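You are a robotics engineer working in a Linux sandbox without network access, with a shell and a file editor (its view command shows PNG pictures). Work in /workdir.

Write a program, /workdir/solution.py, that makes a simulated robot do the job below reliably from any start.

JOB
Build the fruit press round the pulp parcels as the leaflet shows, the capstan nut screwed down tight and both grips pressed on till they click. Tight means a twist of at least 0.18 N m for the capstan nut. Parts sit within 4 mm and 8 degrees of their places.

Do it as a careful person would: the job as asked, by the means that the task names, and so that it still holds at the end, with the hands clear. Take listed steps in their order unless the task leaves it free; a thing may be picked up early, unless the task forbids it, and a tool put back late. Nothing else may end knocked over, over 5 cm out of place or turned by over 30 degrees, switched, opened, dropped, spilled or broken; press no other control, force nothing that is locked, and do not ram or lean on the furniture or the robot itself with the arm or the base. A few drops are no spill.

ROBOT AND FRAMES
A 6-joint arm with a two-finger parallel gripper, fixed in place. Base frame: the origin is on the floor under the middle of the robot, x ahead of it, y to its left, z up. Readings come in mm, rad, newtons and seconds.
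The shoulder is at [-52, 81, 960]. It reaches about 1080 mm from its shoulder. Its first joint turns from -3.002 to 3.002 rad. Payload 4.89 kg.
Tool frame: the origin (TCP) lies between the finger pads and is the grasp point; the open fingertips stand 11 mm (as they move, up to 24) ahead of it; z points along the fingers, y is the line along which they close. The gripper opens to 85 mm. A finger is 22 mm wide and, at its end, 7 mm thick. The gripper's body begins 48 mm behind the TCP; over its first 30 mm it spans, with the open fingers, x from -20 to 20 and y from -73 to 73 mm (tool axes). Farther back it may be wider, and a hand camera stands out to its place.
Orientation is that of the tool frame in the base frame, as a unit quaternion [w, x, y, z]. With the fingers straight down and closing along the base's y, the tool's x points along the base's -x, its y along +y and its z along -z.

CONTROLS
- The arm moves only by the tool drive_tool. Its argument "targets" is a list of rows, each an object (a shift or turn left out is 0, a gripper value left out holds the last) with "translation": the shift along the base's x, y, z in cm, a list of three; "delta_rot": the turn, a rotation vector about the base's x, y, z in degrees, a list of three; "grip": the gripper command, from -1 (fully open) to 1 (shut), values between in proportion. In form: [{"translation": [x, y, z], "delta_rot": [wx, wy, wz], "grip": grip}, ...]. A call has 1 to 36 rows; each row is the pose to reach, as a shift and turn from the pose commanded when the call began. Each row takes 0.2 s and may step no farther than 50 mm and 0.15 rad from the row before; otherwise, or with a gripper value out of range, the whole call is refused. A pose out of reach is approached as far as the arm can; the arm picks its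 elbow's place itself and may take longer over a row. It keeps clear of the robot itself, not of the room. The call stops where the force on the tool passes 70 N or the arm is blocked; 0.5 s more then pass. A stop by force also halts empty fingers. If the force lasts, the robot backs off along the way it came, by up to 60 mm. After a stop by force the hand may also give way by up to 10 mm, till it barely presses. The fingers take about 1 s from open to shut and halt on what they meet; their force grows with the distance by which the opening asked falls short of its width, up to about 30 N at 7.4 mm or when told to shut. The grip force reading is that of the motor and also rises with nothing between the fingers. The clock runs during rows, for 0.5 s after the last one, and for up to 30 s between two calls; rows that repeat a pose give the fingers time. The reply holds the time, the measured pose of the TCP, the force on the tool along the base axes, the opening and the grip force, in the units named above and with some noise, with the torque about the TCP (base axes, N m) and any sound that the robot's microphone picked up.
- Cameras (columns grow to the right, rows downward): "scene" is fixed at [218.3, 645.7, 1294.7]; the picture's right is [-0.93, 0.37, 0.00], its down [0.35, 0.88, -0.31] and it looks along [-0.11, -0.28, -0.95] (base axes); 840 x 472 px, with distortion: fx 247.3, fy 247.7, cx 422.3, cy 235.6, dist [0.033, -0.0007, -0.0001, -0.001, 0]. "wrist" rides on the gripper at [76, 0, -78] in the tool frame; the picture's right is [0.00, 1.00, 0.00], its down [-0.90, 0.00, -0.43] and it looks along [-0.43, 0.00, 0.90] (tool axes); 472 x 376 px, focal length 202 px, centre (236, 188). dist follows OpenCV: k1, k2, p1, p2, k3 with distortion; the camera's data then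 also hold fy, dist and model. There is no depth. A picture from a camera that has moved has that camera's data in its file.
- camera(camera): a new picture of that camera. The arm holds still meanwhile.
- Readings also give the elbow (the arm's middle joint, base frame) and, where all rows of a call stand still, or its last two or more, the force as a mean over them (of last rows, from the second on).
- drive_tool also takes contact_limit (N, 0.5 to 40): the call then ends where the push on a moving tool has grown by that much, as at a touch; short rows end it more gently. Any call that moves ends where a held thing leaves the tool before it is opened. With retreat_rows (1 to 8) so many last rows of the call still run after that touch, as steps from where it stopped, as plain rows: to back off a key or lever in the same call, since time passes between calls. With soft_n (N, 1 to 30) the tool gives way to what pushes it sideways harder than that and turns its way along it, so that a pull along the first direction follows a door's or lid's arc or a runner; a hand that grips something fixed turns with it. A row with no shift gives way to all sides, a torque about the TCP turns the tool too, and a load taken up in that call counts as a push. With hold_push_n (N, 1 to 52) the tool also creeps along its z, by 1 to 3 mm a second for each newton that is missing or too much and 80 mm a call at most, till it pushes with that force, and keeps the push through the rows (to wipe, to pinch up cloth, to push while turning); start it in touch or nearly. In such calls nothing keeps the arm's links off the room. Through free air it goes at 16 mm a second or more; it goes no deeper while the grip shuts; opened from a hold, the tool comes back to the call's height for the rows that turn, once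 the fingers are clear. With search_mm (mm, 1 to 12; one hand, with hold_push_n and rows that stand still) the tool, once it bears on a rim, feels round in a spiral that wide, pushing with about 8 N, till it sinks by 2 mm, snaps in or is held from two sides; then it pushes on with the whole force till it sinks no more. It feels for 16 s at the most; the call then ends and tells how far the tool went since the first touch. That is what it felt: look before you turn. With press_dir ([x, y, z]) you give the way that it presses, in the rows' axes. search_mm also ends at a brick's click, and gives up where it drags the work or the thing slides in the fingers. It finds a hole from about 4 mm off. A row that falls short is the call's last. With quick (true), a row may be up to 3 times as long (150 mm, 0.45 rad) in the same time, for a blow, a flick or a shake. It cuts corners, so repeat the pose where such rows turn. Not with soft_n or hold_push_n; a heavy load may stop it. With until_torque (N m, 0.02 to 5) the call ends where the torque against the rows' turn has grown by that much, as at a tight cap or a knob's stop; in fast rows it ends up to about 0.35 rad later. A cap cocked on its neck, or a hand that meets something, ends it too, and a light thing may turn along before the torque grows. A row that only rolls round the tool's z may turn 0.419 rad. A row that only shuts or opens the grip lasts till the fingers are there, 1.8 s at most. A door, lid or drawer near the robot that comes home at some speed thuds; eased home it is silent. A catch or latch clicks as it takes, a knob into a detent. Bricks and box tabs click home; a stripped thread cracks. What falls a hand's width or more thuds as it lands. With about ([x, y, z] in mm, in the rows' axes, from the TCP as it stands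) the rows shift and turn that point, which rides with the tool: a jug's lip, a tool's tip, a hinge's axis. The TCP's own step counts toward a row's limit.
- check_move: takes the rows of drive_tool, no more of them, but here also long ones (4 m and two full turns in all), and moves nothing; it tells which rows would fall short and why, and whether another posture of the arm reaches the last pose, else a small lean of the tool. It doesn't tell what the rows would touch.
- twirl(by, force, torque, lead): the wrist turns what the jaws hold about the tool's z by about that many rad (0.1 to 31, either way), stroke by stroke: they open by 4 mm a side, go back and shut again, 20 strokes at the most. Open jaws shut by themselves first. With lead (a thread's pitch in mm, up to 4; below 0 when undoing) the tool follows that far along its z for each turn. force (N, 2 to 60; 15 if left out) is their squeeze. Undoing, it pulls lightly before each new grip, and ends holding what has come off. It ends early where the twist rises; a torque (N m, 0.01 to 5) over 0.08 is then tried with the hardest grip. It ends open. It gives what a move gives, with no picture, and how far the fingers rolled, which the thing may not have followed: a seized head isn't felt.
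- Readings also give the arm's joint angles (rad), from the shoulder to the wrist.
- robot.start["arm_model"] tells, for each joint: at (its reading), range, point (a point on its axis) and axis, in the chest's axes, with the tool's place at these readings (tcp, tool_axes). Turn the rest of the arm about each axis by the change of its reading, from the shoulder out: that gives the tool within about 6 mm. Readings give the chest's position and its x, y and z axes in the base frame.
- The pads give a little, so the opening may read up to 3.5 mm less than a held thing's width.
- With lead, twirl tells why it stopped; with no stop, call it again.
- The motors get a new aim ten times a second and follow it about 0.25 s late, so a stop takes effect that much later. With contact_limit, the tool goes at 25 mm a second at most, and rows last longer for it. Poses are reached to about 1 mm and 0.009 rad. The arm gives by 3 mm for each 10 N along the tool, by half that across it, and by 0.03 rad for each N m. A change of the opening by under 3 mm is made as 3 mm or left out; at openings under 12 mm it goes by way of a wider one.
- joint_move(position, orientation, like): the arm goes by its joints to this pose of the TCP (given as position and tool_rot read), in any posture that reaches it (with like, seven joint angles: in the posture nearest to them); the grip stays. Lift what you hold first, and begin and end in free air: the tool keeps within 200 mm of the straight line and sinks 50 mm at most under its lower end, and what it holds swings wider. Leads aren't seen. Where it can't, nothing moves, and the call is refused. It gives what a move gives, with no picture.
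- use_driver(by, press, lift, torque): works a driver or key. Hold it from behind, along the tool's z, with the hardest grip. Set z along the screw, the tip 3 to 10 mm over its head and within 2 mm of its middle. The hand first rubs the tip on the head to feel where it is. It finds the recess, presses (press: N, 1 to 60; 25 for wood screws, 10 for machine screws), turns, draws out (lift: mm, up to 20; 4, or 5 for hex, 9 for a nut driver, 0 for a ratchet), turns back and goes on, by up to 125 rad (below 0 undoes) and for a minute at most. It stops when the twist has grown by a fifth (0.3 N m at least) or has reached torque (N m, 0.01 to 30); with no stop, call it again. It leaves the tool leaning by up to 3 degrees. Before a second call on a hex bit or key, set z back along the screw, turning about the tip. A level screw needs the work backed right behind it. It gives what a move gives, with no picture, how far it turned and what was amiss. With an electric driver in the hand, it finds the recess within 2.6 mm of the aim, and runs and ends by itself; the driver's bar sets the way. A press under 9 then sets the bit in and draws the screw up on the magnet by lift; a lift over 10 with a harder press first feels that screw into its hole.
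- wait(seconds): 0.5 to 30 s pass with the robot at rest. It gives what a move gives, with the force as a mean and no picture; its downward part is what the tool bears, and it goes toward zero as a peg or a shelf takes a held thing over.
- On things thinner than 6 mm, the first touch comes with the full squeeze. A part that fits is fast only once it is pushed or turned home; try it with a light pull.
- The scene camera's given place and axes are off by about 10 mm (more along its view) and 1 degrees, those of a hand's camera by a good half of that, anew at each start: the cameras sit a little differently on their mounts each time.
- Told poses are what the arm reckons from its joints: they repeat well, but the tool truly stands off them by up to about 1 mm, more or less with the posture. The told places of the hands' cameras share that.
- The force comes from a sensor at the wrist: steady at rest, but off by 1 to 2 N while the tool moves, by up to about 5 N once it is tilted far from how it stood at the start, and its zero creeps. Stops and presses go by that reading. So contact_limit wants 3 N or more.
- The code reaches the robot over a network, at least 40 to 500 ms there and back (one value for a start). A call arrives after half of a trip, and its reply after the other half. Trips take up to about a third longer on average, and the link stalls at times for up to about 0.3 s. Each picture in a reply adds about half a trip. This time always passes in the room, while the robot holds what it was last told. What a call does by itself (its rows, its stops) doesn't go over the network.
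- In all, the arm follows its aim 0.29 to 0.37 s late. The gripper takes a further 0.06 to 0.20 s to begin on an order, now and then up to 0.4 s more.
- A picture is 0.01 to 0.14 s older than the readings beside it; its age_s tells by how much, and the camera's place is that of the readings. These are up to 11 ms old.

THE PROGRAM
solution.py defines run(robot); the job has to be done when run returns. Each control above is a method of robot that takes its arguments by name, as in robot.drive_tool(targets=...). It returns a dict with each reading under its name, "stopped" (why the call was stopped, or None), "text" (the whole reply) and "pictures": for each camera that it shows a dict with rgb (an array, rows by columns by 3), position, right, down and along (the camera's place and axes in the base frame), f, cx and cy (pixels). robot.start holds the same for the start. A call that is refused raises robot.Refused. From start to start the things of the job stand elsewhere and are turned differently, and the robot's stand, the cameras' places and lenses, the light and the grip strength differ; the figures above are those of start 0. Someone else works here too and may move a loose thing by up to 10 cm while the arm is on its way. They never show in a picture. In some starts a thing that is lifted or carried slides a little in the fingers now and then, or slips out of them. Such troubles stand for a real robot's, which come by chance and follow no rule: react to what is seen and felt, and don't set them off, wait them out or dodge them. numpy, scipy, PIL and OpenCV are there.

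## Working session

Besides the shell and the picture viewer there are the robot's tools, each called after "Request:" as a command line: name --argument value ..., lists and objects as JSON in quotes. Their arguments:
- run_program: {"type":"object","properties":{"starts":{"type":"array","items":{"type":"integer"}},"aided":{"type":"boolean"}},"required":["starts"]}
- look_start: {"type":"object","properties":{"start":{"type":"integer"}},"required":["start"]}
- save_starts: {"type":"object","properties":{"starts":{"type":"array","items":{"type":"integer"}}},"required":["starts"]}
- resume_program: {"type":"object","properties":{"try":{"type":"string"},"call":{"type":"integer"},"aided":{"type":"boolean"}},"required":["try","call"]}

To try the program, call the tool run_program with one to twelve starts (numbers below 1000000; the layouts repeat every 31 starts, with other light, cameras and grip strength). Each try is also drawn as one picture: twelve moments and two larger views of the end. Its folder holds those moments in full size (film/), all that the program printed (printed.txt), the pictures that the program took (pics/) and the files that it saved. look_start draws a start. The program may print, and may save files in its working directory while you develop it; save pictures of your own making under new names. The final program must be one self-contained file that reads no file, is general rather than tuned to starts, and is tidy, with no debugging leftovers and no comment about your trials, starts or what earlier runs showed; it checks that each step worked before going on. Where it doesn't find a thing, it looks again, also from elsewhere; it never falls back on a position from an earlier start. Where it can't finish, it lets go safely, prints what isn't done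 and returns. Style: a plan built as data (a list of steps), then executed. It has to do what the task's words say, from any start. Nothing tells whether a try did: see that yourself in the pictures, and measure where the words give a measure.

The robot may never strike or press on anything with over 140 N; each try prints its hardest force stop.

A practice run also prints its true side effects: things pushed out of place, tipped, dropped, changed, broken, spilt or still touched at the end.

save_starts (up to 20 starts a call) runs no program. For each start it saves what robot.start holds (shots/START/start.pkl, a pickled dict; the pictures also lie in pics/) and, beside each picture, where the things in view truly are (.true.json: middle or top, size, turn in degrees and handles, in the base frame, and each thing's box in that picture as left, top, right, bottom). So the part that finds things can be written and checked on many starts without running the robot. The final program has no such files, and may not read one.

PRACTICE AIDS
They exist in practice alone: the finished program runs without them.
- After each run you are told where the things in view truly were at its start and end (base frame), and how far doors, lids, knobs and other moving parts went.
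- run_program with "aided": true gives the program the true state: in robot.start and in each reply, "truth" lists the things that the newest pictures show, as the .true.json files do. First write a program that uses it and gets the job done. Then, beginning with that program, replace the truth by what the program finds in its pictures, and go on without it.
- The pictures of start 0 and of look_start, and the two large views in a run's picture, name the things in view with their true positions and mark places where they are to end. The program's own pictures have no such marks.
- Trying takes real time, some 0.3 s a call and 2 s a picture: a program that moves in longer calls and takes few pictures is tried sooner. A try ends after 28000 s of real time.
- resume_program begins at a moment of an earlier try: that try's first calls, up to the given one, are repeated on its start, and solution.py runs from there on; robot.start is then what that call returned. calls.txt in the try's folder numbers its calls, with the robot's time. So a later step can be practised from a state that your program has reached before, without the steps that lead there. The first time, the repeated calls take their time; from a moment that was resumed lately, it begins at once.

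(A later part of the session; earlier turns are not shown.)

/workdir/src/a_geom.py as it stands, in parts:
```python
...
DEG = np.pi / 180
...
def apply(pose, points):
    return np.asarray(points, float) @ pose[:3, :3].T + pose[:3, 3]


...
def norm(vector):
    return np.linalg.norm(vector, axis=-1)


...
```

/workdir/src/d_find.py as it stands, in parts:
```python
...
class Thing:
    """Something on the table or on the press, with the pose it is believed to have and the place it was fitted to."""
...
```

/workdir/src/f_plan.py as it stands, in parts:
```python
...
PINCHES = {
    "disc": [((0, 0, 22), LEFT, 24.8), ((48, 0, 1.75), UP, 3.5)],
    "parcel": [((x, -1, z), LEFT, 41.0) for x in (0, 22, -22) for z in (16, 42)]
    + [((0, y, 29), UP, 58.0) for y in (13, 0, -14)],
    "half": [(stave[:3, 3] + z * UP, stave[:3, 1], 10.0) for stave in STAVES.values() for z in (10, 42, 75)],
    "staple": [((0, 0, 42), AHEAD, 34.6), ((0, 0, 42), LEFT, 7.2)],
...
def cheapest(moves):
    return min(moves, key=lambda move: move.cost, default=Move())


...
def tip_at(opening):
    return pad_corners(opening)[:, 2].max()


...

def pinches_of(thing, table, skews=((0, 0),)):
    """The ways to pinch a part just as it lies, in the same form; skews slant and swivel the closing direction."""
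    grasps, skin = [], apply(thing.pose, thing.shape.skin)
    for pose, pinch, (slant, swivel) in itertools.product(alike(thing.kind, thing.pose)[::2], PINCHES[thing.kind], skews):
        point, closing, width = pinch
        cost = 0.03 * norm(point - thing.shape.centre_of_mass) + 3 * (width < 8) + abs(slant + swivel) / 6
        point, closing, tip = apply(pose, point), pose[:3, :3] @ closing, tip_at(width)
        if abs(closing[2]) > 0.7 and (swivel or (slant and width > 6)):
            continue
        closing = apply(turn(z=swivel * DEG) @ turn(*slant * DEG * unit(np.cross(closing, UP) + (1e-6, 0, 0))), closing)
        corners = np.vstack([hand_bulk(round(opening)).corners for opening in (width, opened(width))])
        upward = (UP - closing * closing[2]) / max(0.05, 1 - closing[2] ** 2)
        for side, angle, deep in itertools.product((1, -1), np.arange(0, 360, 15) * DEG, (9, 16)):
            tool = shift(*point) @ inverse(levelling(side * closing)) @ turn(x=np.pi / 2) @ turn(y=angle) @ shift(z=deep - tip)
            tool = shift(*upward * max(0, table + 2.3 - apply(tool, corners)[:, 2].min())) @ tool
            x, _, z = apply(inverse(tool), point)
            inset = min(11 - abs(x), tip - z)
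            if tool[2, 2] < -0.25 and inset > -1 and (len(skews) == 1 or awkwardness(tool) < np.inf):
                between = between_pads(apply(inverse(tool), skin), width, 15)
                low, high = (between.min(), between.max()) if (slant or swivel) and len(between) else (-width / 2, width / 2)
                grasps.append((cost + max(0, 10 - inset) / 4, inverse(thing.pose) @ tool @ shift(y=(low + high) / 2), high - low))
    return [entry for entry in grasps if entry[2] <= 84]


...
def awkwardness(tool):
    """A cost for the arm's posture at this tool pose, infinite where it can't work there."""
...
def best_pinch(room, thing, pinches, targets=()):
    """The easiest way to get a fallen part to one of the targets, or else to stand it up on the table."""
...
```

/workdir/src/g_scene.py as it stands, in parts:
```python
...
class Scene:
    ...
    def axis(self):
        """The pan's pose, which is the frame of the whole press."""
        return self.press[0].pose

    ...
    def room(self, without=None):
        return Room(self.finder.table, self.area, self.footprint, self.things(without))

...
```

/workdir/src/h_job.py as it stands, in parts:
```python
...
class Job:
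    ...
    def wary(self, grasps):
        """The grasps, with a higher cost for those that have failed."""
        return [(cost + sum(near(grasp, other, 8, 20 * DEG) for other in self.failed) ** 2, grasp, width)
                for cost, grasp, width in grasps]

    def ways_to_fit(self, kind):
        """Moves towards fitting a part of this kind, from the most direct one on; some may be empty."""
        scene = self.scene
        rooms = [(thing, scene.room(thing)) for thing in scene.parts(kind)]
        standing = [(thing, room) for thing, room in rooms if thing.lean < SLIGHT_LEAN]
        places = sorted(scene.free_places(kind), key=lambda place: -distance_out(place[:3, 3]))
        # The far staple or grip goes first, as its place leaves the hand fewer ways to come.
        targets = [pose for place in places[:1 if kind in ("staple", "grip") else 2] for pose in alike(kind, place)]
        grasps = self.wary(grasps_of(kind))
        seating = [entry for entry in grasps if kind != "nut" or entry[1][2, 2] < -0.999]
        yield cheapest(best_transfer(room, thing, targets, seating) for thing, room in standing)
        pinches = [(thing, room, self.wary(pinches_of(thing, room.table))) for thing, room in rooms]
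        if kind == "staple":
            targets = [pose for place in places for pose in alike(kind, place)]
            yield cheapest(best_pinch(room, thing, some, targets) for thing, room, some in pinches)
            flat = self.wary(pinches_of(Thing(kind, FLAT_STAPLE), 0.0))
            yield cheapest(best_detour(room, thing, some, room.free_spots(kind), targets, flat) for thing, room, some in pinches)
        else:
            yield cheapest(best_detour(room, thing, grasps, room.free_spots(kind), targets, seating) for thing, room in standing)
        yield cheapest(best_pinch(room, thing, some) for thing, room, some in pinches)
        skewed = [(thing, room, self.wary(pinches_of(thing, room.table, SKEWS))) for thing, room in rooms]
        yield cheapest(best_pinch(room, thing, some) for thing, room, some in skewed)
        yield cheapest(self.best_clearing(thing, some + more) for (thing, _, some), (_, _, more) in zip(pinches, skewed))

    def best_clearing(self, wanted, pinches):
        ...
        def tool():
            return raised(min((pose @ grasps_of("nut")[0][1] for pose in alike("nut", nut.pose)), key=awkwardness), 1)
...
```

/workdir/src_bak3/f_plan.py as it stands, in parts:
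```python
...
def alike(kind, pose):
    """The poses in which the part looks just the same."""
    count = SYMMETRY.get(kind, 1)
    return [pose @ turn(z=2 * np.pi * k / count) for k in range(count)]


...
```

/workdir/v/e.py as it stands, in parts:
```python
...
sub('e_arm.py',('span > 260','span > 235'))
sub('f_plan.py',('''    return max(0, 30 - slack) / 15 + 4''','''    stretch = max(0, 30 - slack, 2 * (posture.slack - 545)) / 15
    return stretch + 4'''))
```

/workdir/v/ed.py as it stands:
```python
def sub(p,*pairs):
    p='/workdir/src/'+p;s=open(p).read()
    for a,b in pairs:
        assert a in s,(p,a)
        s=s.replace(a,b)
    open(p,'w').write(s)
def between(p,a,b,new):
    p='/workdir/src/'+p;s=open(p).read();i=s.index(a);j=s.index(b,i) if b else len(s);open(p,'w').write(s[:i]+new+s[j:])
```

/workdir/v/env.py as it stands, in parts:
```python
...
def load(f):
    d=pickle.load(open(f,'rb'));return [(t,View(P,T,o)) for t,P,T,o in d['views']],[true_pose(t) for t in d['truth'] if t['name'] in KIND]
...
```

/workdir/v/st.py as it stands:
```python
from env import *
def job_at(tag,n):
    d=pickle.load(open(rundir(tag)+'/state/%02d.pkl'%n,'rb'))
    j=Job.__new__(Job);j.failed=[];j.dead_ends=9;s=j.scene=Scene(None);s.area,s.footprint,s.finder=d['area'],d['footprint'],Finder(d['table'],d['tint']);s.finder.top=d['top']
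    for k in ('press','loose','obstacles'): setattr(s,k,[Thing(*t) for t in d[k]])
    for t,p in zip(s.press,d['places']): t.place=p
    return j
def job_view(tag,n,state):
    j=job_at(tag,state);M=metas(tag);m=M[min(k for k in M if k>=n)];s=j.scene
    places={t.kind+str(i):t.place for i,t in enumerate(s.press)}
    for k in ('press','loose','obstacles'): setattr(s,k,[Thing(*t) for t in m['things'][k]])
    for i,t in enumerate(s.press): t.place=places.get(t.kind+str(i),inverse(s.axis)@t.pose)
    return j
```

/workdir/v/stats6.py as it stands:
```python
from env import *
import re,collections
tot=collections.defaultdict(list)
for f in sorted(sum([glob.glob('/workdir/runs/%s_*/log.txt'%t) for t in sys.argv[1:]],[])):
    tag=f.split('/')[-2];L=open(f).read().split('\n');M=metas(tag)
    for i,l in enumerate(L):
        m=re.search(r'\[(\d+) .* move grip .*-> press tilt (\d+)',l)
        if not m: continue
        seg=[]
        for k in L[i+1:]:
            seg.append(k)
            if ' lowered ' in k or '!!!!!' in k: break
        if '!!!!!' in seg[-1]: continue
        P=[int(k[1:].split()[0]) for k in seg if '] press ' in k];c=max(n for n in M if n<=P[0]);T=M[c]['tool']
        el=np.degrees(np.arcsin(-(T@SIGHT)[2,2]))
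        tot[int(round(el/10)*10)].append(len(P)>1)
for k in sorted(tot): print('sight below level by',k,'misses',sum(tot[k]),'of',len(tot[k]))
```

```bash
cd /workdir/v; export OMP_NUM_THREADS=1; python3 - <<'E'
from ed import *
sub('f_plan.py',('''def pinches_of(thing, table, skews=((0, 0),)):
    """The ways to pinch a part just as it lies, in the same form; skews slant and swivel the closing direction."""
    grasps, skin = [], apply(thing.pose, thing.shape.skin)
    for pose, pinch, (slant, swivel) in itertools.product(alike(thing.kind, thing.pose)[::2], PINCHES[thing.kind], skews):
        point, closing, width = pinch
        cost = 0.03 * norm(point - thing.shape.centre_of_mass) + 3 * (width < 8) + abs(slant + swivel) / 6
        point, closing, tip = apply(pose, point), pose[:3, :3] @ closing, tip_at(width)
''','''def pinches_of(thing, table, skews=((0, 0),), depths=(9, 16)):
    """The ways to pinch a part just as it lies, in the same form; skews slant and swivel the closing direction."""
    grasps, skin = [], apply(thing.pose, thing.shape.skin)
    pinches = {(*apply(turned, point).round(6), *apply(turned, closing).round(6), width)
               for turned in alike(thing.kind, np.eye(4))[::2] for point, closing, width in PINCHES[thing.kind]}
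    for (*pinch, width), (slant, swivel) in itertools.product(sorted(pinches), skews):
        cost = 0.03 * norm(pinch[:3] - thing.shape.centre_of_mass) + 3 * (width < 8) + abs(slant + swivel) / 6
        point, closing, tip = apply(thing.pose, pinch[:3]), thing.pose[:3, :3] @ pinch[3:], tip_at(width)
'''),('np.arange(0, 360, 15) * DEG, (9, 16)):','np.arange(0, 360, 15) * DEG, depths):'),
('and (len(skews) == 1 or awkwardness(tool) < np.inf):','and (not (slant or swivel) or awkwardness(tool) < np.inf):'))
sub('h_job.py',('''        yield cheapest(best_pinch(room, thing, some) for thing, room, some in skewed)
''','''        yield cheapest(best_pinch(room, thing, some) for thing, room, some in skewed)
        yield cheapest(best_pinch(room, thing, self.wary(pinches_of(thing, room.table, depths=(4, 0)))) for thing, room in rooms)
'''))
E
cat > t48.py <<'E'
import faulthandler;faulthandler.dump_traceback_later(500,exit=True)
from st import *
j=job_at('048_start205',14);s=j.scene;th,T=pickle.load(open('g_048_343.pkl','rb'));t=Thing('grip',T);s.loose=[t];s.parts=lambda k:[t]
t0=time.time()
for m in j.ways_to_fit('grip'):
    print('%.1f'%m.cost,round(time.time()-t0))
    if m.thing: tool=T@m.grasp;print(m.width,(s.axis[:3,:3].T@tool[:3,2]).round(2),m.back,m.out,m.target[:3,3].round(),Thing('grip',m.target).lean/DEG)
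E
python3 -u t48.py 2>&1 | cut -c1-170
```

```text
inf 1
inf 1
inf 8
inf 61
10.4 66
41.3 [-0.5   0.01 -0.87] [17.51073798 13.96036651 39.03181039] [17.51073798 13.96036651 39.03181039] [ 590. -371.  749.] 37.410390178110596
inf 123
```

```bash
cd /workdir; cat src/x11.py src/x10.py; cat build.sh
```

```text
# practice only: lets the held part go on the lift or early in the carry
_follow = Arm.follow
_DROP = dict(rng=None, count={}, plan=None, held=None)
def _dropping(arm, poses, opening=None, **options):
    job = _D['job']; held = job.scene.held if job else None
    if _DROP['rng'] is None and job and job.scene.press: _DROP['rng'] = np.random.default_rng(int(abs(job.arm.mount_error[0, 3]) * 1e4))
    rng, k = _DROP['rng'], 0
    if held is not None and opening is None and len(poses) > 3:
        callers = [sys._getframe(i).f_code.co_name for i in (2, 3)]; n = _DROP['count'].get(_D['stepname'], 0)
        if callers[0] == 'take':
            _DROP['plan'] = n == 0 and rng.random() < (.6 if held.kind == 'staple' else .3)
            if _DROP['plan'] and rng.random() < .35: k = rng.integers(3, len(poses) + 1)
        elif callers[0] == 'go' and callers[1] != 'put_back' and _DROP['plan']: k = 1 + int(len(poses) * .6 * rng.random())
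    if k:
        _DROP['count'][_D['stepname']] = n + 1; _DROP['plan'] = False
        _follow(arm, poses[:k], **options)
        if not arm.dropped:
            _log('DROP', held.kind, 'row %d/%d' % (k, len(poses)), 'bottom %.0f' % (apply(arm.tool @ job.scene.hold, held.shape.hull)[:, 2].min() - job.scene.finder.table), 'from axis %.0f' % gap(arm.tool @ job.scene.hold, job.scene.axis))
            _follow(arm, [arm.aim] * 2, min(85, arm.opening + 12)); arm.dropped, arm.stopped = True, 'test drop'
        return False
    return _follow(arm, poses, opening, **options)
Arm.follow = _dropping


# practice only: lets the held part go near the press
_follow = Arm.follow
_DROP = dict(rng=None, count={}, plan=None, held=None)
def _dropping(arm, poses, opening=None, **options):
    job = _D['job']; held = job.scene.held if job else None
    if _DROP['rng'] is None and job and job.scene.press: _DROP['rng'] = np.random.default_rng(int(abs(job.arm.mount_error[0, 3]) * 1e4))
    if held is not None and len(poses) > 4 and not options and opening is None and _DROP['held'] is not job.move and sys._getframe(2).f_code.co_name == 'go' and sys._getframe(3).f_code.co_name == 'lower_into':
        rng, n = _DROP['rng'], _DROP['count'].get(_D['stepname'], 0); _DROP['held'] = job.move
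        if n == 0 and rng.random() < .4:
            _DROP['count'][_D['stepname']] = n + 1; r = rng.uniform(70, 150)
            k = min([i + 1 for i, p in enumerate(poses) if gap(p @ job.scene.hold, job.scene.axis) < r] + [len(poses)])
            _follow(arm, poses[:k])
            if not arm.dropped:
                _log('DROP', held.kind, 'row %d/%d' % (k, len(poses)), 'bottom %.0f' % (apply(arm.tool @ job.scene.hold, held.shape.hull)[:, 2].min() - job.scene.finder.table), 'from axis %.0f' % gap(arm.tool @ job.scene.hold, job.scene.axis))
                _follow(arm, [arm.aim] * 2, min(85, arm.opening + 25)); arm.dropped, arm.stopped = True, 'test drop'
            return False
    return _follow(arm, poses, opening, **options)
Arm.follow = _dropping
#!/bin/bash
# ./build.sh final | ./build.sh [STOP] [state.pkl] | EXTRA=src/x.py ./build.sh
cd /workdir; cat src/[a-h]_*.py > solution.py
if [ "$1" != final ]; then
  cat $EXTRA /dev/null src/z_debug.py >> solution.py
  echo "STOP = ${1:-None}" >> solution.py
  if [ -n "$2" ]; then python3 -c "
import pickle,sys;b=open('$2','rb').read();print('RESUME = pickle.loads(%r)'%b);print('resume at call',pickle.loads(b)['call'],file=sys.stderr)" >> solution.py; else echo "RESUME = None" >> solution.py; fi
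fi
python3 -m py_compile solution.py
```

```bash
cd /workdir; sed -e 's/if n == 0 and rng.random() < .4:/if n == 0 and held.kind == "grip":/' -e 's/rng.uniform(70, 150)/rng.uniform(45, 110)/' src/x10.py > src/x12.py; EXTRA=src/x12.py ./build.sh; cd v; export OMP_NUM_THREADS=1; (python3 t11.py 0 3 6 9 > b0.txt 2>&1 &  python3 t11.py 17 20 23 24 > b1.txt 2>&1; wait); cat b0.txt b1.txt | sed 's/ .*|nu/ nu/' | cut -c1-150
```

```text
0 nu+0 c0|gr+0 c3|(via gr+46 sl0 w23 c17)gr+0 c3| 26
3 nu+0 c0|gr+0 c3|gr+0 c3| 21
6 nu+0 c0|gr+0 c3|gr+0 c3| 15
9 nu+0 c0|gr+0 c3|gr+0 c3| 15
17 di+46 c4|pa-14 c5|pa-14 c6|ha+38 c3|ha+38 c4|st+14 c2|st+14 c2|bo+38 c9|bo+28 c10|bl+14 c5|bl+14 c6|pl+0 c0|(via nu+14 sl0 w29 c10)nu+0 c0|gr+0 c3|
20 nu+0 c0|gr+28 c5|gr+0 c3| 18
23 nu+0 c0|gr+14 c5|gr+0 c3| 15
24 nu+0 c1|gr+0 c3|gr+0 c3| 17
```

Request:
run_program --starts '[205,208,209,210,211,212,214,215,216,217,218,219]'

```text
start 205: the program ran to its end; ended at 1074 s after 431 calls; force stops 0; side effects: none; picture: runs/049_start205/film.png
truly, at the start (base frame, mm): fruit press pan middle [518.0, -616.0, 846.0], turned 40.0 degrees; drain disc middle [459.0, -394.0, 758.0], turned 44.0 degrees; pulp parcel middle [722.0, -547.0, 769.0], turned -124.0 degrees; basket half middle [740.0, -153.0, 782.0], turned 2.0 degrees; locking staple middle [145.0, -832.0, 769.0], turned -116.0 degrees; pressing board middle [285.0, -611.0, 757.0], turned 46.0 degrees; pressing block middle [405.0, -713.0, 752.0], turned 43.0 degrees; pulp parcel middle [629.0, -443.0, 769.0], turned 53.0 degrees; basket half middle [833.0, -363.0, 782.0], turned 18.0 degrees; locking staple middle [127.0, -867.0, 769.0], turned -116.0 degrees; pressing board middle [321.0, -675.0, 757.0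], turned -135.0 degrees; pressing block middle [377.0, -796.0, 752.0], turned 0.0 degrees; pressure plate middle [165.0, -685.0, 749.0], turned 129.0 degrees; capstan nut middle [284.0, -853.0, 754.0], turned 126.0 degrees; wooden grip middle [201.0, -600.0, 752.0], turned -44.0 degrees; wooden grip middle [369.0, -536.0, 752.0], turned 160.0 degrees
truly, at the end (base frame, mm): fruit press pan middle [518.0, -616.0, 846.0], turned 40.0 degrees; basket half middle [532.0, -632.0, 837.0], turned -140.0 degrees; locking staple middle [572.0, -550.0, 872.0], turned -140.0 degrees; pressing board middle [489.0, -581.0, 874.0], turned 40.0 degrees; pressing block middle [489.0, -617.0, 899.0], turned 40.0 degrees; basket half middle [485.0, -576.0, 837.0], turned 40.0 degrees; locking staple middle [446.0, -657.0, 872.0], turned -140.0 degrees; pressing board middle [527.0, -626.0, 874.0], turned -140.0 degrees; pressing block middle [527.0, -588.0, 899.0], turned 40.0 degrees; pressure plate middle [509.0, -604.0, 920.0], turned 152.0 degrees; capstan nut middle [508.0, -605.0, 943.0], turned -6.0 degrees; wooden grip middle [454.0, -599.0, 961.0], turned 142.0 degrees; wooden grip middle [563.0, -610.0, 961.0], turned -55.0 degrees; leaflet middle [765.0, -746.0, 873.0], turned -138.0 degrees
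The press is built.

start 208: the program ran to its end; ended at 1109 s after 412 calls; force stops 0; side effects: none; picture: runs/049_start208/film.png
truly, at the start (base frame, mm): fruit press pan middle [827.0, 62.0, 846.0], turned -175.0 degrees; drain disc middle [621.0, 193.0, 758.0], turned -94.0 degrees; pulp parcel middle [761.0, 293.0, 769.0], turned -112.0 degrees; basket half middle [628.0, 433.0, 782.0], turned -83.0 degrees; locking staple middle [631.0, -396.0, 769.0], turned -75.0 degrees; pressing board middle [672.0, -83.0, 757.0], turned -89.0 degrees; pressing block middle [777.0, -150.0, 752.0], turned 88.0 degrees; pulp parcel middle [967.0, 410.0, 769.0], turned 2.0 degrees; basket half middle [802.0, 507.0, 782.0], turned -74.0 degrees; locking staple middle [641.0, -434.0, 769.0], turned -75.0 degrees; pressing board middle [648.0, -260.0, 757.0], turned 135.0 degrees; pressing block middle [762.0, -363.0, 752.0], turned 78.0 degrees; pressure plate middle [974.0, -242.0, 749.0], turned -180.0 degrees; capstan nut middle [878.0, -238.0, 754.0], turned 94.0 degrees; wooden grip middle [566.0, -127.0, 752.0], turned 43.0 degrees; wooden grip middle [810.0, -280.0, 752.0], turned 92.0 degrees
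truly, at the end (base frame, mm): fruit press pan middle [827.0, 62.0, 846.0], turned -175.0 degrees; basket half middle [832.0, 12.0, 837.0], turned -175.0 degrees; locking staple middle [746.0, 40.0, 872.0], turned 5.0 degrees; pressing board middle [826.0, 78.0, 874.0], turned 5.0 degrees; pressing block middle [804.0, 46.0, 899.0], turned 5.0 degrees; basket half middle [826.0, 83.0, 837.0], turned 5.0 degrees; locking staple middle [912.0, 55.0, 872.0], turned 5.0 degrees; pressing board middle [831.0, 18.0, 874.0], turned -175.0 degrees; pressing block middle [853.0, 51.0, 899.0], turned 6.0 degrees; pressure plate middle [828.0, 47.0, 920.0], turned 171.0 degrees; capstan nut middle [828.0, 47.0, 943.0], turned 141.0 degrees; wooden grip middle [827.0, 128.0, 812.0], turned 107.0 degrees; wooden grip middle [871.0, 13.0, 961.0], turned -143.0 degrees; leaflet middle [1094.0, 86.0, 873.0], turned -94.0 degrees
Stopped: there is no way to take hold of the grip
Not done: second grip pressed on; check that the nut is still tight

start 209: the program ran to its end; ended at 1050 s after 419 calls; force stops 0; side effects: none; picture: runs/049_start209/film.png
truly, at the start (base frame, mm): fruit press pan middle [527.0, 542.0, 846.0], turned 38.0 degrees; drain disc middle [303.0, 444.0, 758.0], turned 61.0 degrees; pulp parcel middle [352.0, 647.0, 769.0], turned -27.0 degrees; basket half middle [119.0, 704.0, 782.0], turned 170.0 degrees; locking staple middle [694.0, 109.0, 769.0], turned -72.0 degrees; pressing board middle [549.0, 230.0, 757.0], turned 35.0 degrees; pressing block middle [640.0, 413.0, 752.0], turned -44.0 degrees; pulp parcel middle [439.0, 761.0, 769.0], turned 29.0 degrees; basket half middle [228.0, 870.0, 782.0], turned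 -84.0 degrees; locking staple middle [707.0, 70.0, 769.0], turned -72.0 degrees; pressing board middle [604.0, 321.0, 757.0], turned -45.0 degrees; pressing block middle [749.0, 482.0, 752.0], turned 147.0 degrees; pressure plate middle [719.0, 254.0, 749.0], turned 117.0 degrees; capstan nut middle [808.0, 397.0, 754.0], turned -107.0 degrees; wooden grip middle [477.0, 273.0, 752.0], turned -78.0 degrees; wooden grip middle [695.0, 362.0, 752.0], turned 175.0 degrees
truly, at the end (base frame, mm): fruit press pan middle [527.0, 542.0, 846.0], turned 38.0 degrees; basket half middle [496.0, 581.0, 837.0], turned 38.0 degrees; locking staple middle [453.0, 502.0, 872.0], turned 38.0 degrees; pressing board middle [499.0, 576.0, 874.0], turned 38.0 degrees; pressing block middle [535.0, 567.0, 899.0], turned 38.0 degrees; basket half middle [540.0, 524.0, 837.0], turned -142.0 degrees; locking staple middle [584.0, 604.0, 872.0], turned 39.0 degrees; pressing board middle [536.0, 529.0, 874.0], turned -141.0 degrees; pressing block middle [497.0, 537.0, 899.0], turned -142.0 degrees; pressure plate middle [518.0, 554.0, 920.0], turned 140.0 degrees; capstan nut middle [518.0, 553.0, 943.0], turned 177.0 degrees; wooden grip middle [463.0, 556.0, 961.0], turned -98.0 degrees; wooden grip middle [573.0, 550.0, 961.0], turned -88.0 degrees; leaflet middle [736.0, 756.0, 873.0], turned -40.0 degrees
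The press is built.

start 210: the program ran to its end; ended at 1145 s after 418 calls; force stops 0; side effects: none; picture: runs/049_start210/film.png
truly, at the start (base frame, mm): fruit press pan middle [548.0, 681.0, 846.0], turned -34.0 degrees; drain disc middle [254.0, 671.0, 758.0], turned -42.0 degrees; pulp parcel middle [354.0, 779.0, 769.0], turned -45.0 degrees; basket half middle [99.0, 846.0, 782.0], turned 89.0 degrees; locking staple middle [686.0, 237.0, 769.0], turned -30.0 degrees; pressing board middle [493.0, 412.0, 757.0], turned -54.0 degrees; pressing block middle [698.0, 565.0, 752.0], turned -69.0 degrees; pulp parcel middle [453.0, 893.0, 769.0], turned 49.0 degrees; basket half middle [218.0, 947.0, 782.0], turned 140.0 degrees; locking staple middle [721.0, 217.0, 769.0], turned -30.0 degrees; pressing board middle [628.0, 421.0, 757.0], turned 137.0 degrees; pressing block middle [822.0, 631.0, 752.0], turned -5.0 degrees; pressure plate middle [868.0, 393.0, 749.0], turned 33.0 degrees; capstan nut middle [766.0, 357.0, 754.0], turned -42.0 degrees; wooden grip middle [759.0, 474.0, 752.0], turned -147.0 degrees; wooden grip middle [379.0, 550.0, 752.0], turned -101.0 degrees
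truly, at the end (base frame, mm): fruit press pan middle [548.0, 681.0, 846.0], turned -34.0 degrees; basket half middle [536.0, 665.0, 837.0], turned 145.0 degrees; locking staple middle [489.0, 741.0, 872.0], turned -36.0 degrees; pressing board middle [573.0, 719.0, 874.0], turned -35.0 degrees; pressing block middle [537.0, 708.0, 899.0], turned -35.0 degrees; basket half middle [577.0, 724.0, 837.0], turned -35.0 degrees; locking staple middle [625.0, 646.0, 872.0], turned -37.0 degrees; pressing board middle [539.0, 669.0, 874.0], turned 145.0 degrees; pressing block middle [577.0, 681.0, 899.0], turned -35.0 degrees; pressure plate middle [557.0, 694.0, 920.0], turned 60.0 degrees; wooden grip middle [906.0, 686.0, 751.0], turned -115.0 degrees; leaflet middle [703.0, 903.0, 873.0], turned -41.0 degrees; staple block middle [704.0, 227.0, 750.0], turned -30.0 degrees
Stopped: there is no way to take hold of the grip
Not done: second grip pressed on; check that the nut is still tight

start 211: the program ran to its end; ended at 1352 s after 469 calls; force stops 0; side effects: none; picture: runs/049_start211/film.png
truly, at the start (base frame, mm): fruit press pan middle [539.0, 602.0, 846.0], turned -44.0 degrees; drain disc middle [302.0, 679.0, 758.0], turned -28.0 degrees; pulp parcel middle [436.0, 751.0, 769.0], turned -2.0 degrees; basket half middle [147.0, 784.0, 782.0], turned -46.0 degrees; locking staple middle [724.0, 271.0, 769.0], turned -42.0 degrees; pressing board middle [556.0, 358.0, 757.0], turned 110.0 degrees; pressing block middle [878.0, 328.0, 752.0], turned 17.0 degrees; pulp parcel middle [503.0, 845.0, 769.0], turned 174.0 degrees; basket half middle [148.0, 919.0, 782.0], turned -50.0 degrees; locking staple middle [754.0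, 244.0, 769.0], turned -42.0 degrees; pressing board middle [646.0, 454.0, 757.0], turned -143.0 degrees; pressing block middle [781.0, 443.0, 752.0], turned -88.0 degrees; pressure plate middle [895.0, 537.0, 749.0], turned 39.0 degrees; capstan nut middle [743.0, 562.0, 754.0], turned -157.0 degrees; wooden grip middle [651.0, 298.0, 752.0], turned 7.0 degrees; wooden grip middle [695.0, 342.0, 752.0], turned 125.0 degrees
truly, at the end (base frame, mm): fruit press pan middle [539.0, 602.0, 846.0], turned -44.0 degrees; drain disc middle [549.0, 613.0, 813.0], turned -56.0 degrees; basket half middle [574.0, 639.0, 837.0], turned -44.0 degrees; locking staple middle [609.0, 555.0, 872.0], turned 136.0 degrees; pressing board middle [570.0, 634.0, 874.0], turned -44.0 degrees; pressing block middle [533.0, 629.0, 899.0], turned -44.0 degrees; basket half middle [524.0, 586.0, 837.0], turned 137.0 degrees; locking staple middle [489.0, 669.0, 872.0], turned -44.0 degrees; pressing board middle [529.0, 591.0, 874.0], turned 137.0 degrees; pressing block middle [567.0, 596.0, 899.0], turned -43.0 degrees; pressure plate middle [549.0, 613.0, 920.0], turned 145.0 degrees; capstan nut middle [549.0, 612.0, 943.0], turned 97.0 degrees; wooden grip middle [466.0, 592.0, 751.0], turned 121.0 degrees; wooden grip middle [543.0, 667.0, 961.0], turned 46.0 degrees
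Stopped: there is no way to take hold of the grip
Not done: second grip pressed on; check that the nut is still tight

start 212: the program ran to its end; ended at 1035 s after 398 calls; force stops 0; side effects: none; picture: runs/049_start212/film.png
truly, at the start (base frame, mm): fruit press pan middle [752.0, 123.0, 846.0], turned -91.0 degrees; drain disc middle [640.0, 356.0, 758.0], turned -95.0 degrees; pulp parcel middle [846.0, 617.0, 769.0], turned -135.0 degrees; basket half middle [592.0, 565.0, 782.0], turned -80.0 degrees; locking staple middle [661.0, -291.0, 769.0], turned -111.0 degrees; pressing board middle [595.0, -61.0, 757.0], turned -106.0 degrees; pressing block middle [920.0, 53.0, 752.0], turned 171.0 degrees; pulp parcel middle [777.0, 369.0, 769.0], turned 48.0 degrees; basket half middle [736.0, 540.0, 782.0], turned -96.0 degrees; locking staple middle [647.0, -328.0, 769.0], turned -111.0 degrees; pressing board middle [701.0, -88.0, 757.0], turned -92.0 degrees; pressing block middle [905.0, -70.0, 752.0], turned -33.0 degrees; pressure plate middle [806.0, -201.0, 749.0], turned 106.0 degrees; capstan nut middle [873.0, -335.0, 754.0], turned -96.0 degrees; wooden grip middle [800.0, -82.0, 752.0], turned 136.0 degrees; wooden grip middle [588.0, 181.0, 752.0], turned -170.0 degrees
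truly, at the end (base frame, mm): fruit press pan middle [752.0, 123.0, 846.0], turned -91.0 degrees; drain disc middle [767.0, 123.0, 813.0], turned -121.0 degrees; basket half middle [730.0, 123.0, 837.0], turned 89.0 degrees; locking staple middle [765.0, 39.0, 872.0], turned 90.0 degrees; pressing board middle [737.0, 124.0, 874.0], turned 89.0 degrees; pressing block middle [767.0, 98.0, 899.0], turned 89.0 degrees; basket half middle [803.0, 122.0, 837.0], turned -91.0 degrees; locking staple middle [768.0, 206.0, 872.0], turned 89.0 degrees; pressing board middle [796.0, 122.0, 874.0], turned -91.0 degrees; pressing block middle [768.0, 147.0, 899.0], turned -90.0 degrees; pressure plate middle [768.0, 123.0, 920.0], turned 137.0 degrees; capstan nut middle [767.0, 123.0, 943.0], turned -137.0 degrees; wooden grip middle [727.0, 85.0, 961.0], turned 123.0 degrees; wooden grip middle [807.0, 161.0, 961.0], turned 8.0 degrees; leaflet middle [1085.0, 64.0, 873.0], turned -96.0 degrees
The press is built.

start 214: the program ran to its end; ended at 1044 s after 425 calls; force stops 0; side effects: none; picture: runs/049_start214/film.png
truly, at the start (base frame, mm): fruit press pan middle [815.0, -8.0, 846.0], turned 7.0 degrees; drain disc middle [684.0, 217.0, 758.0], turned -89.0 degrees; pulp parcel middle [965.0, 241.0, 769.0], turned -95.0 degrees; basket half middle [637.0, 405.0, 782.0], turned 139.0 degrees; locking staple middle [653.0, -423.0, 769.0], turned -109.0 degrees; pressing board middle [604.0, -246.0, 757.0], turned 90.0 degrees; pressing block middle [852.0, -165.0, 752.0], turned -93.0 degrees; pulp parcel middle [865.0, 231.0, 769.0], turned 139.0 degrees; basket half middle [936.0, 415.0, 782.0], turned -36.0 degrees; locking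 staple middle [640.0, -461.0, 769.0], turned -109.0 degrees; pressing board middle [700.0, -265.0, 757.0], turned 111.0 degrees; pressing block middle [836.0, -248.0, 752.0], turned 18.0 degrees; pressure plate middle [997.0, -299.0, 749.0], turned -65.0 degrees; capstan nut middle [793.0, -481.0, 754.0], turned -95.0 degrees; wooden grip middle [649.0, 60.0, 752.0], turned -9.0 degrees; wooden grip middle [784.0, -365.0, 752.0], turned -127.0 degrees
truly, at the end (base frame, mm): fruit press pan middle [815.0, -8.0, 846.0], turned 7.0 degrees; drain disc middle [812.0, 7.0, 813.0], turned -99.0 degrees; basket half middle [817.0, -29.0, 837.0], turned -173.0 degrees; locking staple middle [730.0, -2.0, 872.0], turned 7.0 degrees; pressing board middle [809.0, 37.0, 874.0], turned 7.0 degrees; pressing block middle [837.0, 11.0, 899.0], turned 7.0 degrees; basket half middle [808.0, 44.0, 837.0], turned 6.0 degrees; locking staple middle [896.0, 17.0, 872.0], turned 6.0 degrees; pressing board middle [815.0, -22.0, 874.0], turned -174.0 degrees; pressing block middle [789.0, 5.0, 899.0], turned 7.0 degrees; pressure plate middle [814.0, 7.0, 920.0], turned -44.0 degrees; capstan nut middle [813.0, 7.0, 943.0], turned -40.0 degrees; wooden grip middle [771.0, 42.0, 961.0], turned -105.0 degrees; wooden grip middle [855.0, -28.0, 961.0], turned -145.0 degrees; leaflet middle [1128.0, 78.0, 873.0], turned -88.0 degrees
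The press is built.

start 215: the program ran to its end; ended at 1946 s after 704 calls; force stops 0; side effects: none; picture: runs/049_start215/film.png
truly, at the start (base frame, mm): fruit press pan middle [424.0, 566.0, 846.0], turned -45.0 degrees; drain disc middle [157.0, 620.0, 758.0], turned -43.0 degrees; pulp parcel middle [258.0, 915.0, 769.0], turned 18.0 degrees; basket half middle [34.0, 766.0, 782.0], turned -50.0 degrees; locking staple middle [627.0, 141.0, 769.0], turned -28.0 degrees; pressing board middle [466.0, 356.0, 757.0], turned -10.0 degrees; pressing block middle [658.0, 608.0, 752.0], turned -99.0 degrees; pulp parcel middle [295.0, 690.0, 769.0], turned 165.0 degrees; basket half middle [120.0, 824.0, 782.0], turned 127.0 degrees; locking staple middle [662.0, 123.0, 769.0], turned -28.0 degrees; pressing board middle [564.0, 265.0, 757.0], turned -123.0 degrees; pressing block middle [846.0, 410.0, 752.0], turned -115.0 degrees; pressure plate middle [698.0, 356.0, 749.0], turned 18.0 degrees; capstan nut middle [746.0, 91.0, 754.0], turned 57.0 degrees; wooden grip middle [685.0, 233.0, 752.0], turned -86.0 degrees; wooden grip middle [633.0, 453.0, 752.0], turned -78.0 degrees
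truly, at the end (base frame, mm): fruit press pan middle [424.0, 566.0, 846.0], turned -45.0 degrees; pulp parcel middle [410.0, 552.0, 828.0], turned 134.0 degrees; basket half middle [461.0, 602.0, 837.0], turned -45.0 degrees; locking staple middle [495.0, 518.0, 872.0], turned 135.0 degrees; pressing board middle [416.0, 555.0, 874.0], turned 135.0 degrees; pressing block middle [421.0, 594.0, 899.0], turned -45.0 degrees; basket half middle [410.0, 551.0, 837.0], turned 135.0 degrees; locking staple middle [377.0, 635.0, 872.0], turned 137.0 degrees; pressing board middle [458.0, 597.0, 874.0], turned -45.0 degrees; pressing block middle [454.0, 560.0, 899.0], turned -45.0 degrees; pressure plate middle [436.0, 577.0, 920.0], turned 48.0 degrees; capstan nut middle [435.0, 576.0, 943.0], turned 98.0 degrees; wooden grip middle [427.0, 631.0, 961.0], turned -171.0 degrees; wooden grip middle [509.0, 621.0, 817.0], turned -178.0 degrees
Stopped: a grip was not found
Not done: second grip pressed on; check that the nut is still tight

start 216: the program ran to its end; ended at 1191 s after 521 calls; force stops 0; side effects: none; picture: runs/049_start216/film.png
truly, at the start (base frame, mm): fruit press pan middle [463.0, 598.0, 846.0], turned -51.0 degrees; drain disc middle [206.0, 631.0, 758.0], turned -26.0 degrees; pulp parcel middle [317.0, 715.0, 769.0], turned 126.0 degrees; basket half middle [32.0, 760.0, 782.0], turned -53.0 degrees; locking staple middle [578.0, 265.0, 769.0], turned -41.0 degrees; pressing board middle [463.0, 306.0, 757.0], turned 135.0 degrees; pressing block middle [597.0, 496.0, 752.0], turned -30.0 degrees; pulp parcel middle [276.0, 913.0, 769.0], turned 14.0 degrees; basket half middle [88.0, 839.0, 782.0], turned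 -44.0 degrees; locking staple middle [608.0, 238.0, 769.0], turned -41.0 degrees; pressing board middle [525.0, 383.0, 757.0], turned 130.0 degrees; pressing block middle [722.0, 510.0, 752.0], turned 74.0 degrees; pressure plate middle [789.0, 397.0, 749.0], turned 116.0 degrees; capstan nut middle [694.0, 333.0, 754.0], turned -54.0 degrees; wooden grip middle [784.0, 239.0, 752.0], turned 4.0 degrees; wooden grip middle [566.0, 178.0, 752.0], turned 145.0 degrees
truly, at the end (base frame, mm): fruit press pan middle [463.0, 598.0, 846.0], turned -51.0 degrees; drain disc middle [473.0, 607.0, 813.0], turned -46.0 degrees; basket half middle [501.0, 630.0, 837.0], turned -51.0 degrees; locking staple middle [525.0, 543.0, 872.0], turned 130.0 degrees; pressing board middle [448.0, 589.0, 874.0], turned 128.0 degrees; pressing block middle [458.0, 627.0, 899.0], turned -52.0 degrees; basket half middle [445.0, 584.0, 837.0], turned 129.0 degrees; locking staple middle [420.0, 672.0, 872.0], turned 129.0 degrees; pressing board middle [495.0, 627.0, 874.0], turned -51.0 degrees; pressing block middle [487.0, 589.0, 899.0], turned 129.0 degrees; pressure plate middle [474.0, 607.0, 920.0], turned 141.0 degrees; capstan nut middle [474.0, 607.0, 943.0], turned 82.0 degrees; wooden grip middle [466.0, 553.0, 961.0], turned -113.0 degrees; wooden grip middle [482.0, 662.0, 961.0], turned 171.0 degrees; leaflet middle [630.0, 847.0, 873.0], turned -38.0 degrees
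solution.py:2417: RuntimeWarning: invalid value encountered in arccos
  _log('move', m.thing.kind, 'lean %.0f cost %.1f tilt %.0f cam %s' % (m.thing.lean / DEG, m.cost, np.arccos(-T[2, 2]) / DEG, 'low' if T[2, 0] < 1e-6 else 'high'), more, 'at', m.thing.middle.round(), 'r %.0f cpu %.1f' % (distance_out(m.thing.middle), time.process_time() - pre[0]))
The press is built.

start 217: the program ran to its end; ended at 1146 s after 462 calls; force stops 0; side effects: none; picture: runs/049_start217/film.png
truly, at the start (base frame, mm): fruit press pan middle [566.0, 495.0, 846.0], turned -45.0 degrees; drain disc middle [273.0, 569.0, 758.0], turned -111.0 degrees; pulp parcel middle [429.0, 605.0, 769.0], turned -71.0 degrees; basket half middle [154.0, 732.0, 782.0], turned 150.0 degrees; locking staple middle [793.0, 204.0, 769.0], turned -11.0 degrees; pressing board middle [537.0, 287.0, 757.0], turned -56.0 degrees; pressing block middle [644.0, 633.0, 752.0], turned -121.0 degrees; pulp parcel middle [452.0, 754.0, 769.0], turned 139.0 degrees; basket half middle [311.0, 751.0, 782.0], turned -57.0 degrees; locking staple middle [832.0, 196.0, 769.0], turned -11.0 degrees; pressing board middle [825.0, 452.0, 757.0], turned 43.0 degrees; pressing block middle [755.0, 83.0, 752.0], turned -165.0 degrees; pressure plate middle [869.0, 336.0, 749.0], turned 69.0 degrees; capstan nut middle [910.0, 42.0, 754.0], turned 149.0 degrees; wooden grip middle [754.0, 279.0, 752.0], turned 161.0 degrees; wooden grip middle [680.0, 408.0, 752.0], turned -105.0 degrees
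truly, at the end (base frame, mm): fruit press pan middle [566.0, 495.0, 846.0], turned -45.0 degrees; drain disc middle [577.0, 507.0, 813.0], turned -139.0 degrees; basket half middle [602.0, 532.0, 837.0], turned -45.0 degrees; locking staple middle [518.0, 565.0, 872.0], turned -45.0 degrees; pressing board middle [555.0, 487.0, 874.0], turned 135.0 degrees; pressing block middle [594.0, 490.0, 899.0], turned -45.0 degrees; pulp parcel middle [552.0, 480.0, 828.0], turned 135.0 degrees; basket half middle [551.0, 481.0, 837.0], turned 135.0 degrees; locking staple middle [636.0, 448.0, 872.0], turned 134.0 degrees; pressing board middle [598.0, 527.0, 874.0], turned -45.0 degrees; pressing block middle [561.0, 525.0, 899.0], turned -45.0 degrees; pressure plate middle [577.0, 506.0, 920.0], turned 84.0 degrees; capstan nut middle [576.0, 506.0, 943.0], turned 95.0 degrees; wooden grip middle [582.0, 451.0, 961.0], turned 127.0 degrees; wooden grip middle [571.0, 560.0, 961.0], turned -177.0 degrees; leaflet middle [844.0, 704.0, 873.0], turned -39.0 degrees
The press is built.

start 218: the program ran to its end; ended at 943 s after 357 calls; force stops 0; side effects: none; picture: runs/049_start218/film.png
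truly, at the start (base frame, mm): fruit press pan middle [763.0, 103.0, 846.0], turned -96.0 degrees; drain disc middle [618.0, 305.0, 758.0], turned -95.0 degrees; pulp parcel middle [752.0, 285.0, 769.0], turned -102.0 degrees; basket half middle [557.0, 485.0, 782.0], turned -100.0 degrees; locking staple middle [555.0, -313.0, 769.0], turned -94.0 degrees; pressing board middle [551.0, -74.0, 757.0], turned -100.0 degrees; pressing block middle [654.0, -319.0, 752.0], turned 9.0 degrees; pulp parcel middle [861.0, 372.0, 769.0], turned -63.0 degrees; basket half middle [744.0, 602.0, 782.0], turned -57.0 degrees; locking staple middle [553.0, -352.0, 769.0], turned -94.0 degrees; pressing board middle [675.0, -143.0, 757.0], turned 100.0 degrees; pressing block middle [775.0, -92.0, 752.0], turned 157.0 degrees; pressure plate middle [876.0, -249.0, 749.0], turned 13.0 degrees; capstan nut middle [811.0, -396.0, 754.0], turned -154.0 degrees; wooden grip middle [615.0, -468.0, 752.0], turned 85.0 degrees; wooden grip middle [542.0, 145.0, 752.0], turned 114.0 degrees
truly, at the end (base frame, mm): fruit press pan middle [763.0, 103.0, 846.0], turned -96.0 degrees; pulp parcel middle [815.0, 98.0, 828.0], turned -95.0 degrees; basket half middle [815.0, 98.0, 837.0], turned -96.0 degrees; locking staple middle [770.0, 20.0, 872.0], turned 84.0 degrees; pressing board middle [749.0, 105.0, 874.0], turned 85.0 degrees; pressing block middle [778.0, 78.0, 899.0], turned 84.0 degrees; basket half middle [742.0, 105.0, 837.0], turned 84.0 degrees; locking staple middle [787.0, 184.0, 872.0], turned -96.0 degrees; pressing board middle [809.0, 99.0, 874.0], turned -96.0 degrees; pressing block middle [782.0, 126.0, 899.0], turned 84.0 degrees; pressure plate middle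 [779.0, 101.0, 920.0], turned 36.0 degrees; capstan nut middle [778.0, 101.0, 943.0], turned -137.0 degrees; wooden grip middle [934.0, 149.0, 751.0], turned 160.0 degrees; wooden grip middle [818.0, 139.0, 961.0], turned 120.0 degrees; leaflet middle [1055.0, 171.0, 873.0], turned -87.0 degrees
Stopped: there is no way to take hold of the grip
Not done: second grip pressed on; check that the nut is still tight

start 219: the program ran to its end; ended at 1035 s after 421 calls; force stops 0; side effects: none; picture: runs/049_start219/film.png
truly, at the start (base frame, mm): fruit press pan middle [701.0, 161.0, 846.0], turned -103.0 degrees; drain disc middle [642.0, 400.0, 758.0], turned -77.0 degrees; pulp parcel middle [882.0, 635.0, 769.0], turned 3.0 degrees; basket half middle [678.0, 612.0, 782.0], turned 76.0 degrees; locking staple middle [602.0, -268.0, 769.0], turned -123.0 degrees; pressing board middle [601.0, -52.0, 757.0], turned -58.0 degrees; pressing block middle [639.0, -176.0, 752.0], turned 97.0 degrees; pulp parcel middle [867.0, 376.0, 769.0], turned -177.0 degrees; basket half middle [818.0, 453.0, 782.0], turned 3.0 degrees; locking staple middle [580.0, -301.0, 769.0], turned -123.0 degrees; pressing board middle [711.0, -45.0, 757.0], turned -80.0 degrees; pressing block middle [849.0, -81.0, 752.0], turned -177.0 degrees; pressure plate middle [968.0, -178.0, 749.0], turned -114.0 degrees; capstan nut middle [892.0, -303.0, 754.0], turned 8.0 degrees; wooden grip middle [840.0, -222.0, 752.0], turned 69.0 degrees; wooden grip middle [892.0, 22.0, 752.0], turned -108.0 degrees
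truly, at the end (base frame, mm): fruit press pan middle [701.0, 161.0, 846.0], turned -103.0 degrees; drain disc middle [715.0, 158.0, 813.0], turned -90.0 degrees; basket half middle [681.0, 166.0, 837.0], turned 77.0 degrees; locking staple middle [734.0, 239.0, 872.0], turned -103.0 degrees; pressing board middle [687.0, 165.0, 874.0], turned 77.0 degrees; pressing block middle [711.0, 135.0, 899.0], turned 77.0 degrees; basket half middle [751.0, 151.0, 837.0], turned -103.0 degrees; locking staple middle [697.0, 78.0, 872.0], turned -103.0 degrees; pressing board middle [745.0, 153.0, 874.0], turned -103.0 degrees; pressing block middle [723.0, 182.0, 899.0], turned -103.0 degrees; pressure plate middle [717.0, 159.0, 920.0], turned -51.0 degrees; capstan nut middle [716.0, 158.0, 943.0], turned 41.0 degrees; wooden grip middle [758.0, 194.0, 961.0], turned 146.0 degrees; wooden grip middle [674.0, 122.0, 961.0], turned 33.0 degrees
solution.py:2417: RuntimeWarning: invalid value encountered in arccos
  _log('move', m.thing.kind, 'lean %.0f cost %.1f tilt %.0f cam %s' % (m.thing.lean / DEG, m.cost, np.arccos(-T[2, 2]) / DEG, 'low' if T[2, 0] < 1e-6 else 'high'), more, 'at', m.thing.middle.round(), 'r %.0f cpu %.1f' % (distance_out(m.thing.middle), time.process_time() - pre[0]))
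The press is built.
```

```bash
cd /workdir; ls runs | tail -2; for s in 208 210 211 215 218; do echo == $s; grep -h 'DROP\|!!!!!\|fallen\| move grip' runs/049_start$s/log.txt | awk '/DROP/{p=1} p' | cut -c1-150 | tail -7; done
```

```text
049_start218
049_start219
== 208
[386 951s] !!!!! Setback there is no way to take hold of the grip
[394 993s] fallen grip score 1.20 lean 18 bottom 55.8 at [825. 129. 811.] up [-0.   0.9  0.4] cpu 2
[394 993s] !!!!! Setback there is no way to take hold of the grip
[402 1035s] fallen grip score 1.13 lean 19 bottom 55.4 at [826. 129. 811.] up [-0.1  0.9  0.4] cpu 2
[402 1035s] !!!!! Setback there is no way to take hold of the grip
[410 1076s] fallen grip score 1.19 lean 19 bottom 55.9 at [826. 129. 811.] up [-0.   0.9  0.4] cpu 2
[410 1076s] !!!!! Trouble there is no way to take hold of the grip
== 210
[391 1090s] !!!!! Setback there is no way to take hold of the grip
[400 1107s] fallen grip score 0.97 lean 0 bottom 0.0 at [908. 686. 750.] up [-0.   1.   0.1] cpu 1
[400 1107s] !!!!! Setback there is no way to take hold of the grip
[408 1124s] fallen grip score 0.95 lean 0 bottom 0.0 at [908. 686. 750.] up [-0.   1.   0.1] cpu 1
[408 1124s] !!!!! Setback there is no way to take hold of the grip
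[416 1139s] fallen grip score 1.06 lean 0 bottom 0.0 at [911. 688. 750.] up [-0.   1.   0.1] cpu 1
[416 1139s] !!!!! Trouble there is no way to take hold of the grip
== 211
[443 1188s] !!!!! Setback there is no way to take hold of the grip
[451 1232s] fallen grip score 0.94 lean 0 bottom 0.0 at [466. 591. 750.] up [0.  1.  0.1] cpu 2
[451 1232s] !!!!! Setback there is no way to take hold of the grip
[459 1275s] fallen grip score 1.01 lean 6 bottom 0.0 at [466. 591. 752.] up [0.  1.  0.2] cpu 2
[459 1275s] !!!!! Setback there is no way to take hold of the grip
[467 1319s] fallen grip score 0.97 lean 18 bottom 0.0 at [465. 591. 755.] up [0.1 0.9 0.4] cpu 2
[467 1319s] !!!!! Trouble there is no way to take hold of the grip
== 215
[672 1844s] fallen grip score 0.45 lean 15 bottom 4.0 at [332. 332. 758.] up [-0.1  1.  -0.2] cpu 3
[678 1865s] fallen grip score 0.33 lean 24 bottom 123.6 at [322. 664. 880.] up [-0.1  0.9 -0.3] cpu 2
[684 1885s] fallen grip score 0.00 lean 86 bottom 0.0 at [  0.   0. 761.] up [0. 0. 1.] cpu 1
[690 1898s] fallen grip score 0.54 lean 0 bottom 0.0 at [266. 392. 751.] up [0.  1.  0.1] cpu 6
[696 1923s] fallen grip score 0.00 lean 86 bottom 0.0 at [  0.   0. 761.] up [0. 0. 1.] cpu 3
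[702 1938s] fallen grip score 0.21 lean 12 bottom 57.6 at [176. 493. 812.] up [-0.1  1.   0.2] cpu 4
[702 1938s] !!!!! Trouble a grip was not found
== 218
[330 851s] !!!!! Setback there is no way to take hold of the grip
[339 875s] fallen grip score 1.03 lean 0 bottom 0.0 at [935. 149. 750.] up [0.  1.  0.1] cpu 1
[339 875s] !!!!! Setback there is no way to take hold of the grip
[347 902s] fallen grip score 1.03 lean 0 bottom 0.0 at [935. 149. 750.] up [0.  1.  0.1] cpu 1
[347 902s] !!!!! Setback there is no way to take hold of the grip
[355 930s] fallen grip score 1.06 lean 0 bottom 0.0 at [935. 148. 750.] up [-0.   1.   0.1] cpu 1
[355 930s] !!!!! Trouble there is no way to take hold of the grip
```

```bash
cd /workdir; for r in runs/049_*; do echo $r $(grep -h "held grip" $r/log.txt | sed 's/.*ag \([0-9.]*\) n \([0-9]*\) fits \([0-9]*\).*/\1(\3)/' | tr '\n' ' ') '|' $(grep -h "DROP" $r/log.txt | sed 's/.*bottom//' | tr '\n' ';'); done | cut -c1-230; python3 v/stats6.py 049 2>&1 | tail -6; grep -h '!!!!!' runs/049_*/log.txt | sed 's/.*!!!!! //' | cut -c1-70 | sort | uniq -c | sort -rn
```

```text
runs/049_start205 0.87(2) 0.92(2) 0.90(2) 0.90(2) 0.80(2) 0.80(34) 0.96(2) 0.91(2) 0.87(2) | 230 from axis 96; 142 from axis 106;
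runs/049_start208 0.84(2) 0.65(1) 0.71(2) 0.74(2) 0.74(2) 0.74(2) 0.72(2) 0.74(2) 0.71(2) 0.72(2) 0.66(2) 0.81(2) 0.81(2) | 185 from axis 102; 232 from axis 88;
runs/049_start209 0.85(2) 0.91(2) 0.85(2) 0.87(2) 0.90(2) 0.86(2) 0.67(1) 0.94(2) 0.93(2) | 231 from axis 55; 234 from axis 59;
runs/049_start210 0.80(2) 0.81(2) 0.78(2) 0.84(1) 0.93(2) | 249 from axis 56;
runs/049_start211 0.86(2) 0.85(2) 0.92(2) 0.88(2) | 185 from axis 91; 229 from axis 55;
runs/049_start212 0.81(2) 0.84(2) 0.72(2) 0.67(2) 0.82(2) 0.90(2) 0.92(2) | 186 from axis 85; 248 from axis 71;
runs/049_start214 0.76(2) 0.89(2) 0.70(2) 0.66(2) 0.69(2) 0.87(2) 0.80(2) | 210 from axis 86; 231 from axis 55;
runs/049_start215 0.83(2) 0.96(2) 0.80(2) 0.93(2) | 247 from axis 49; 244 from axis 84;
runs/049_start216 0.91(2) 0.82(1) 0.76(2) 0.74(2) 0.80(2) 0.74(2) 0.76(2) 0.75(2) 0.72(2) 0.74(2) 0.75(2) 0.91(2) 0.90(2) 0.88(1) 0.88(2) 0.95(2) 0.91(2) 0.92(2) 0.89(2) 0.87(1) 0.89(2) | 231 from axis 86; 165 from axis 107;
runs/049_start217 0.76(2) 0.84(2) 0.74(1) 0.79(2) 0.73(2) 0.86(2) 0.89(2) 0.75(2) 0.87(2) 0.81(2) | 256 from axis 44; 226 from axis 92;
runs/049_start218 0.77(2) 0.91(2) 0.74(2) 0.78(2) 0.75(2) | 249 from axis 43;
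runs/049_start219 0.85(2) 0.85(2) 0.88(2) 0.82(2) 0.90(2) 0.78(1) 0.90(2) 0.78(33) 0.92(2) 0.86(2) | 231 from axis 92; 185 from axis 90;
sight below level by -40 misses 1 of 5
sight below level by -20 misses 1 of 1
sight below level by -10 misses 1 of 1
sight below level by 40 misses 1 of 3
sight below level by 60 misses 4 of 6
sight below level by 70 misses 0 of 1
     22 Setback the arm was stopped: test drop
     12 Setback there is no way to take hold of the grip
      4 Trouble there is no way to take hold of the grip
      2 Setback the fingers missed the grip
      1 Trouble a grip was not found
      1 Setback the staple did not come up with the hand
      1 Setback the plate was not where it had been
      1 Setback the nut has slipped
      1 Setback the half was not where it had been
      1 Setback the half did not come up with the hand
      1 Setback the grip was not where it had been
      1 Setback the grip does not go into its place
      1 Setback the board was not where it had been
      1 Setback the block was not where it had been
      1 Setback the arm was stopped: stopped in row 9: the held thing left the
      1 Setback the arm was stopped: stopped in row 8: the held thing left the
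      1 Setback the arm was stopped: stopped in row 5: the held thing left the
      1 Setback the arm was stopped: stopped in row 1: the held thing left the
      1 Setback the arm was stopped: stopped in row 10: the held thing left th
```

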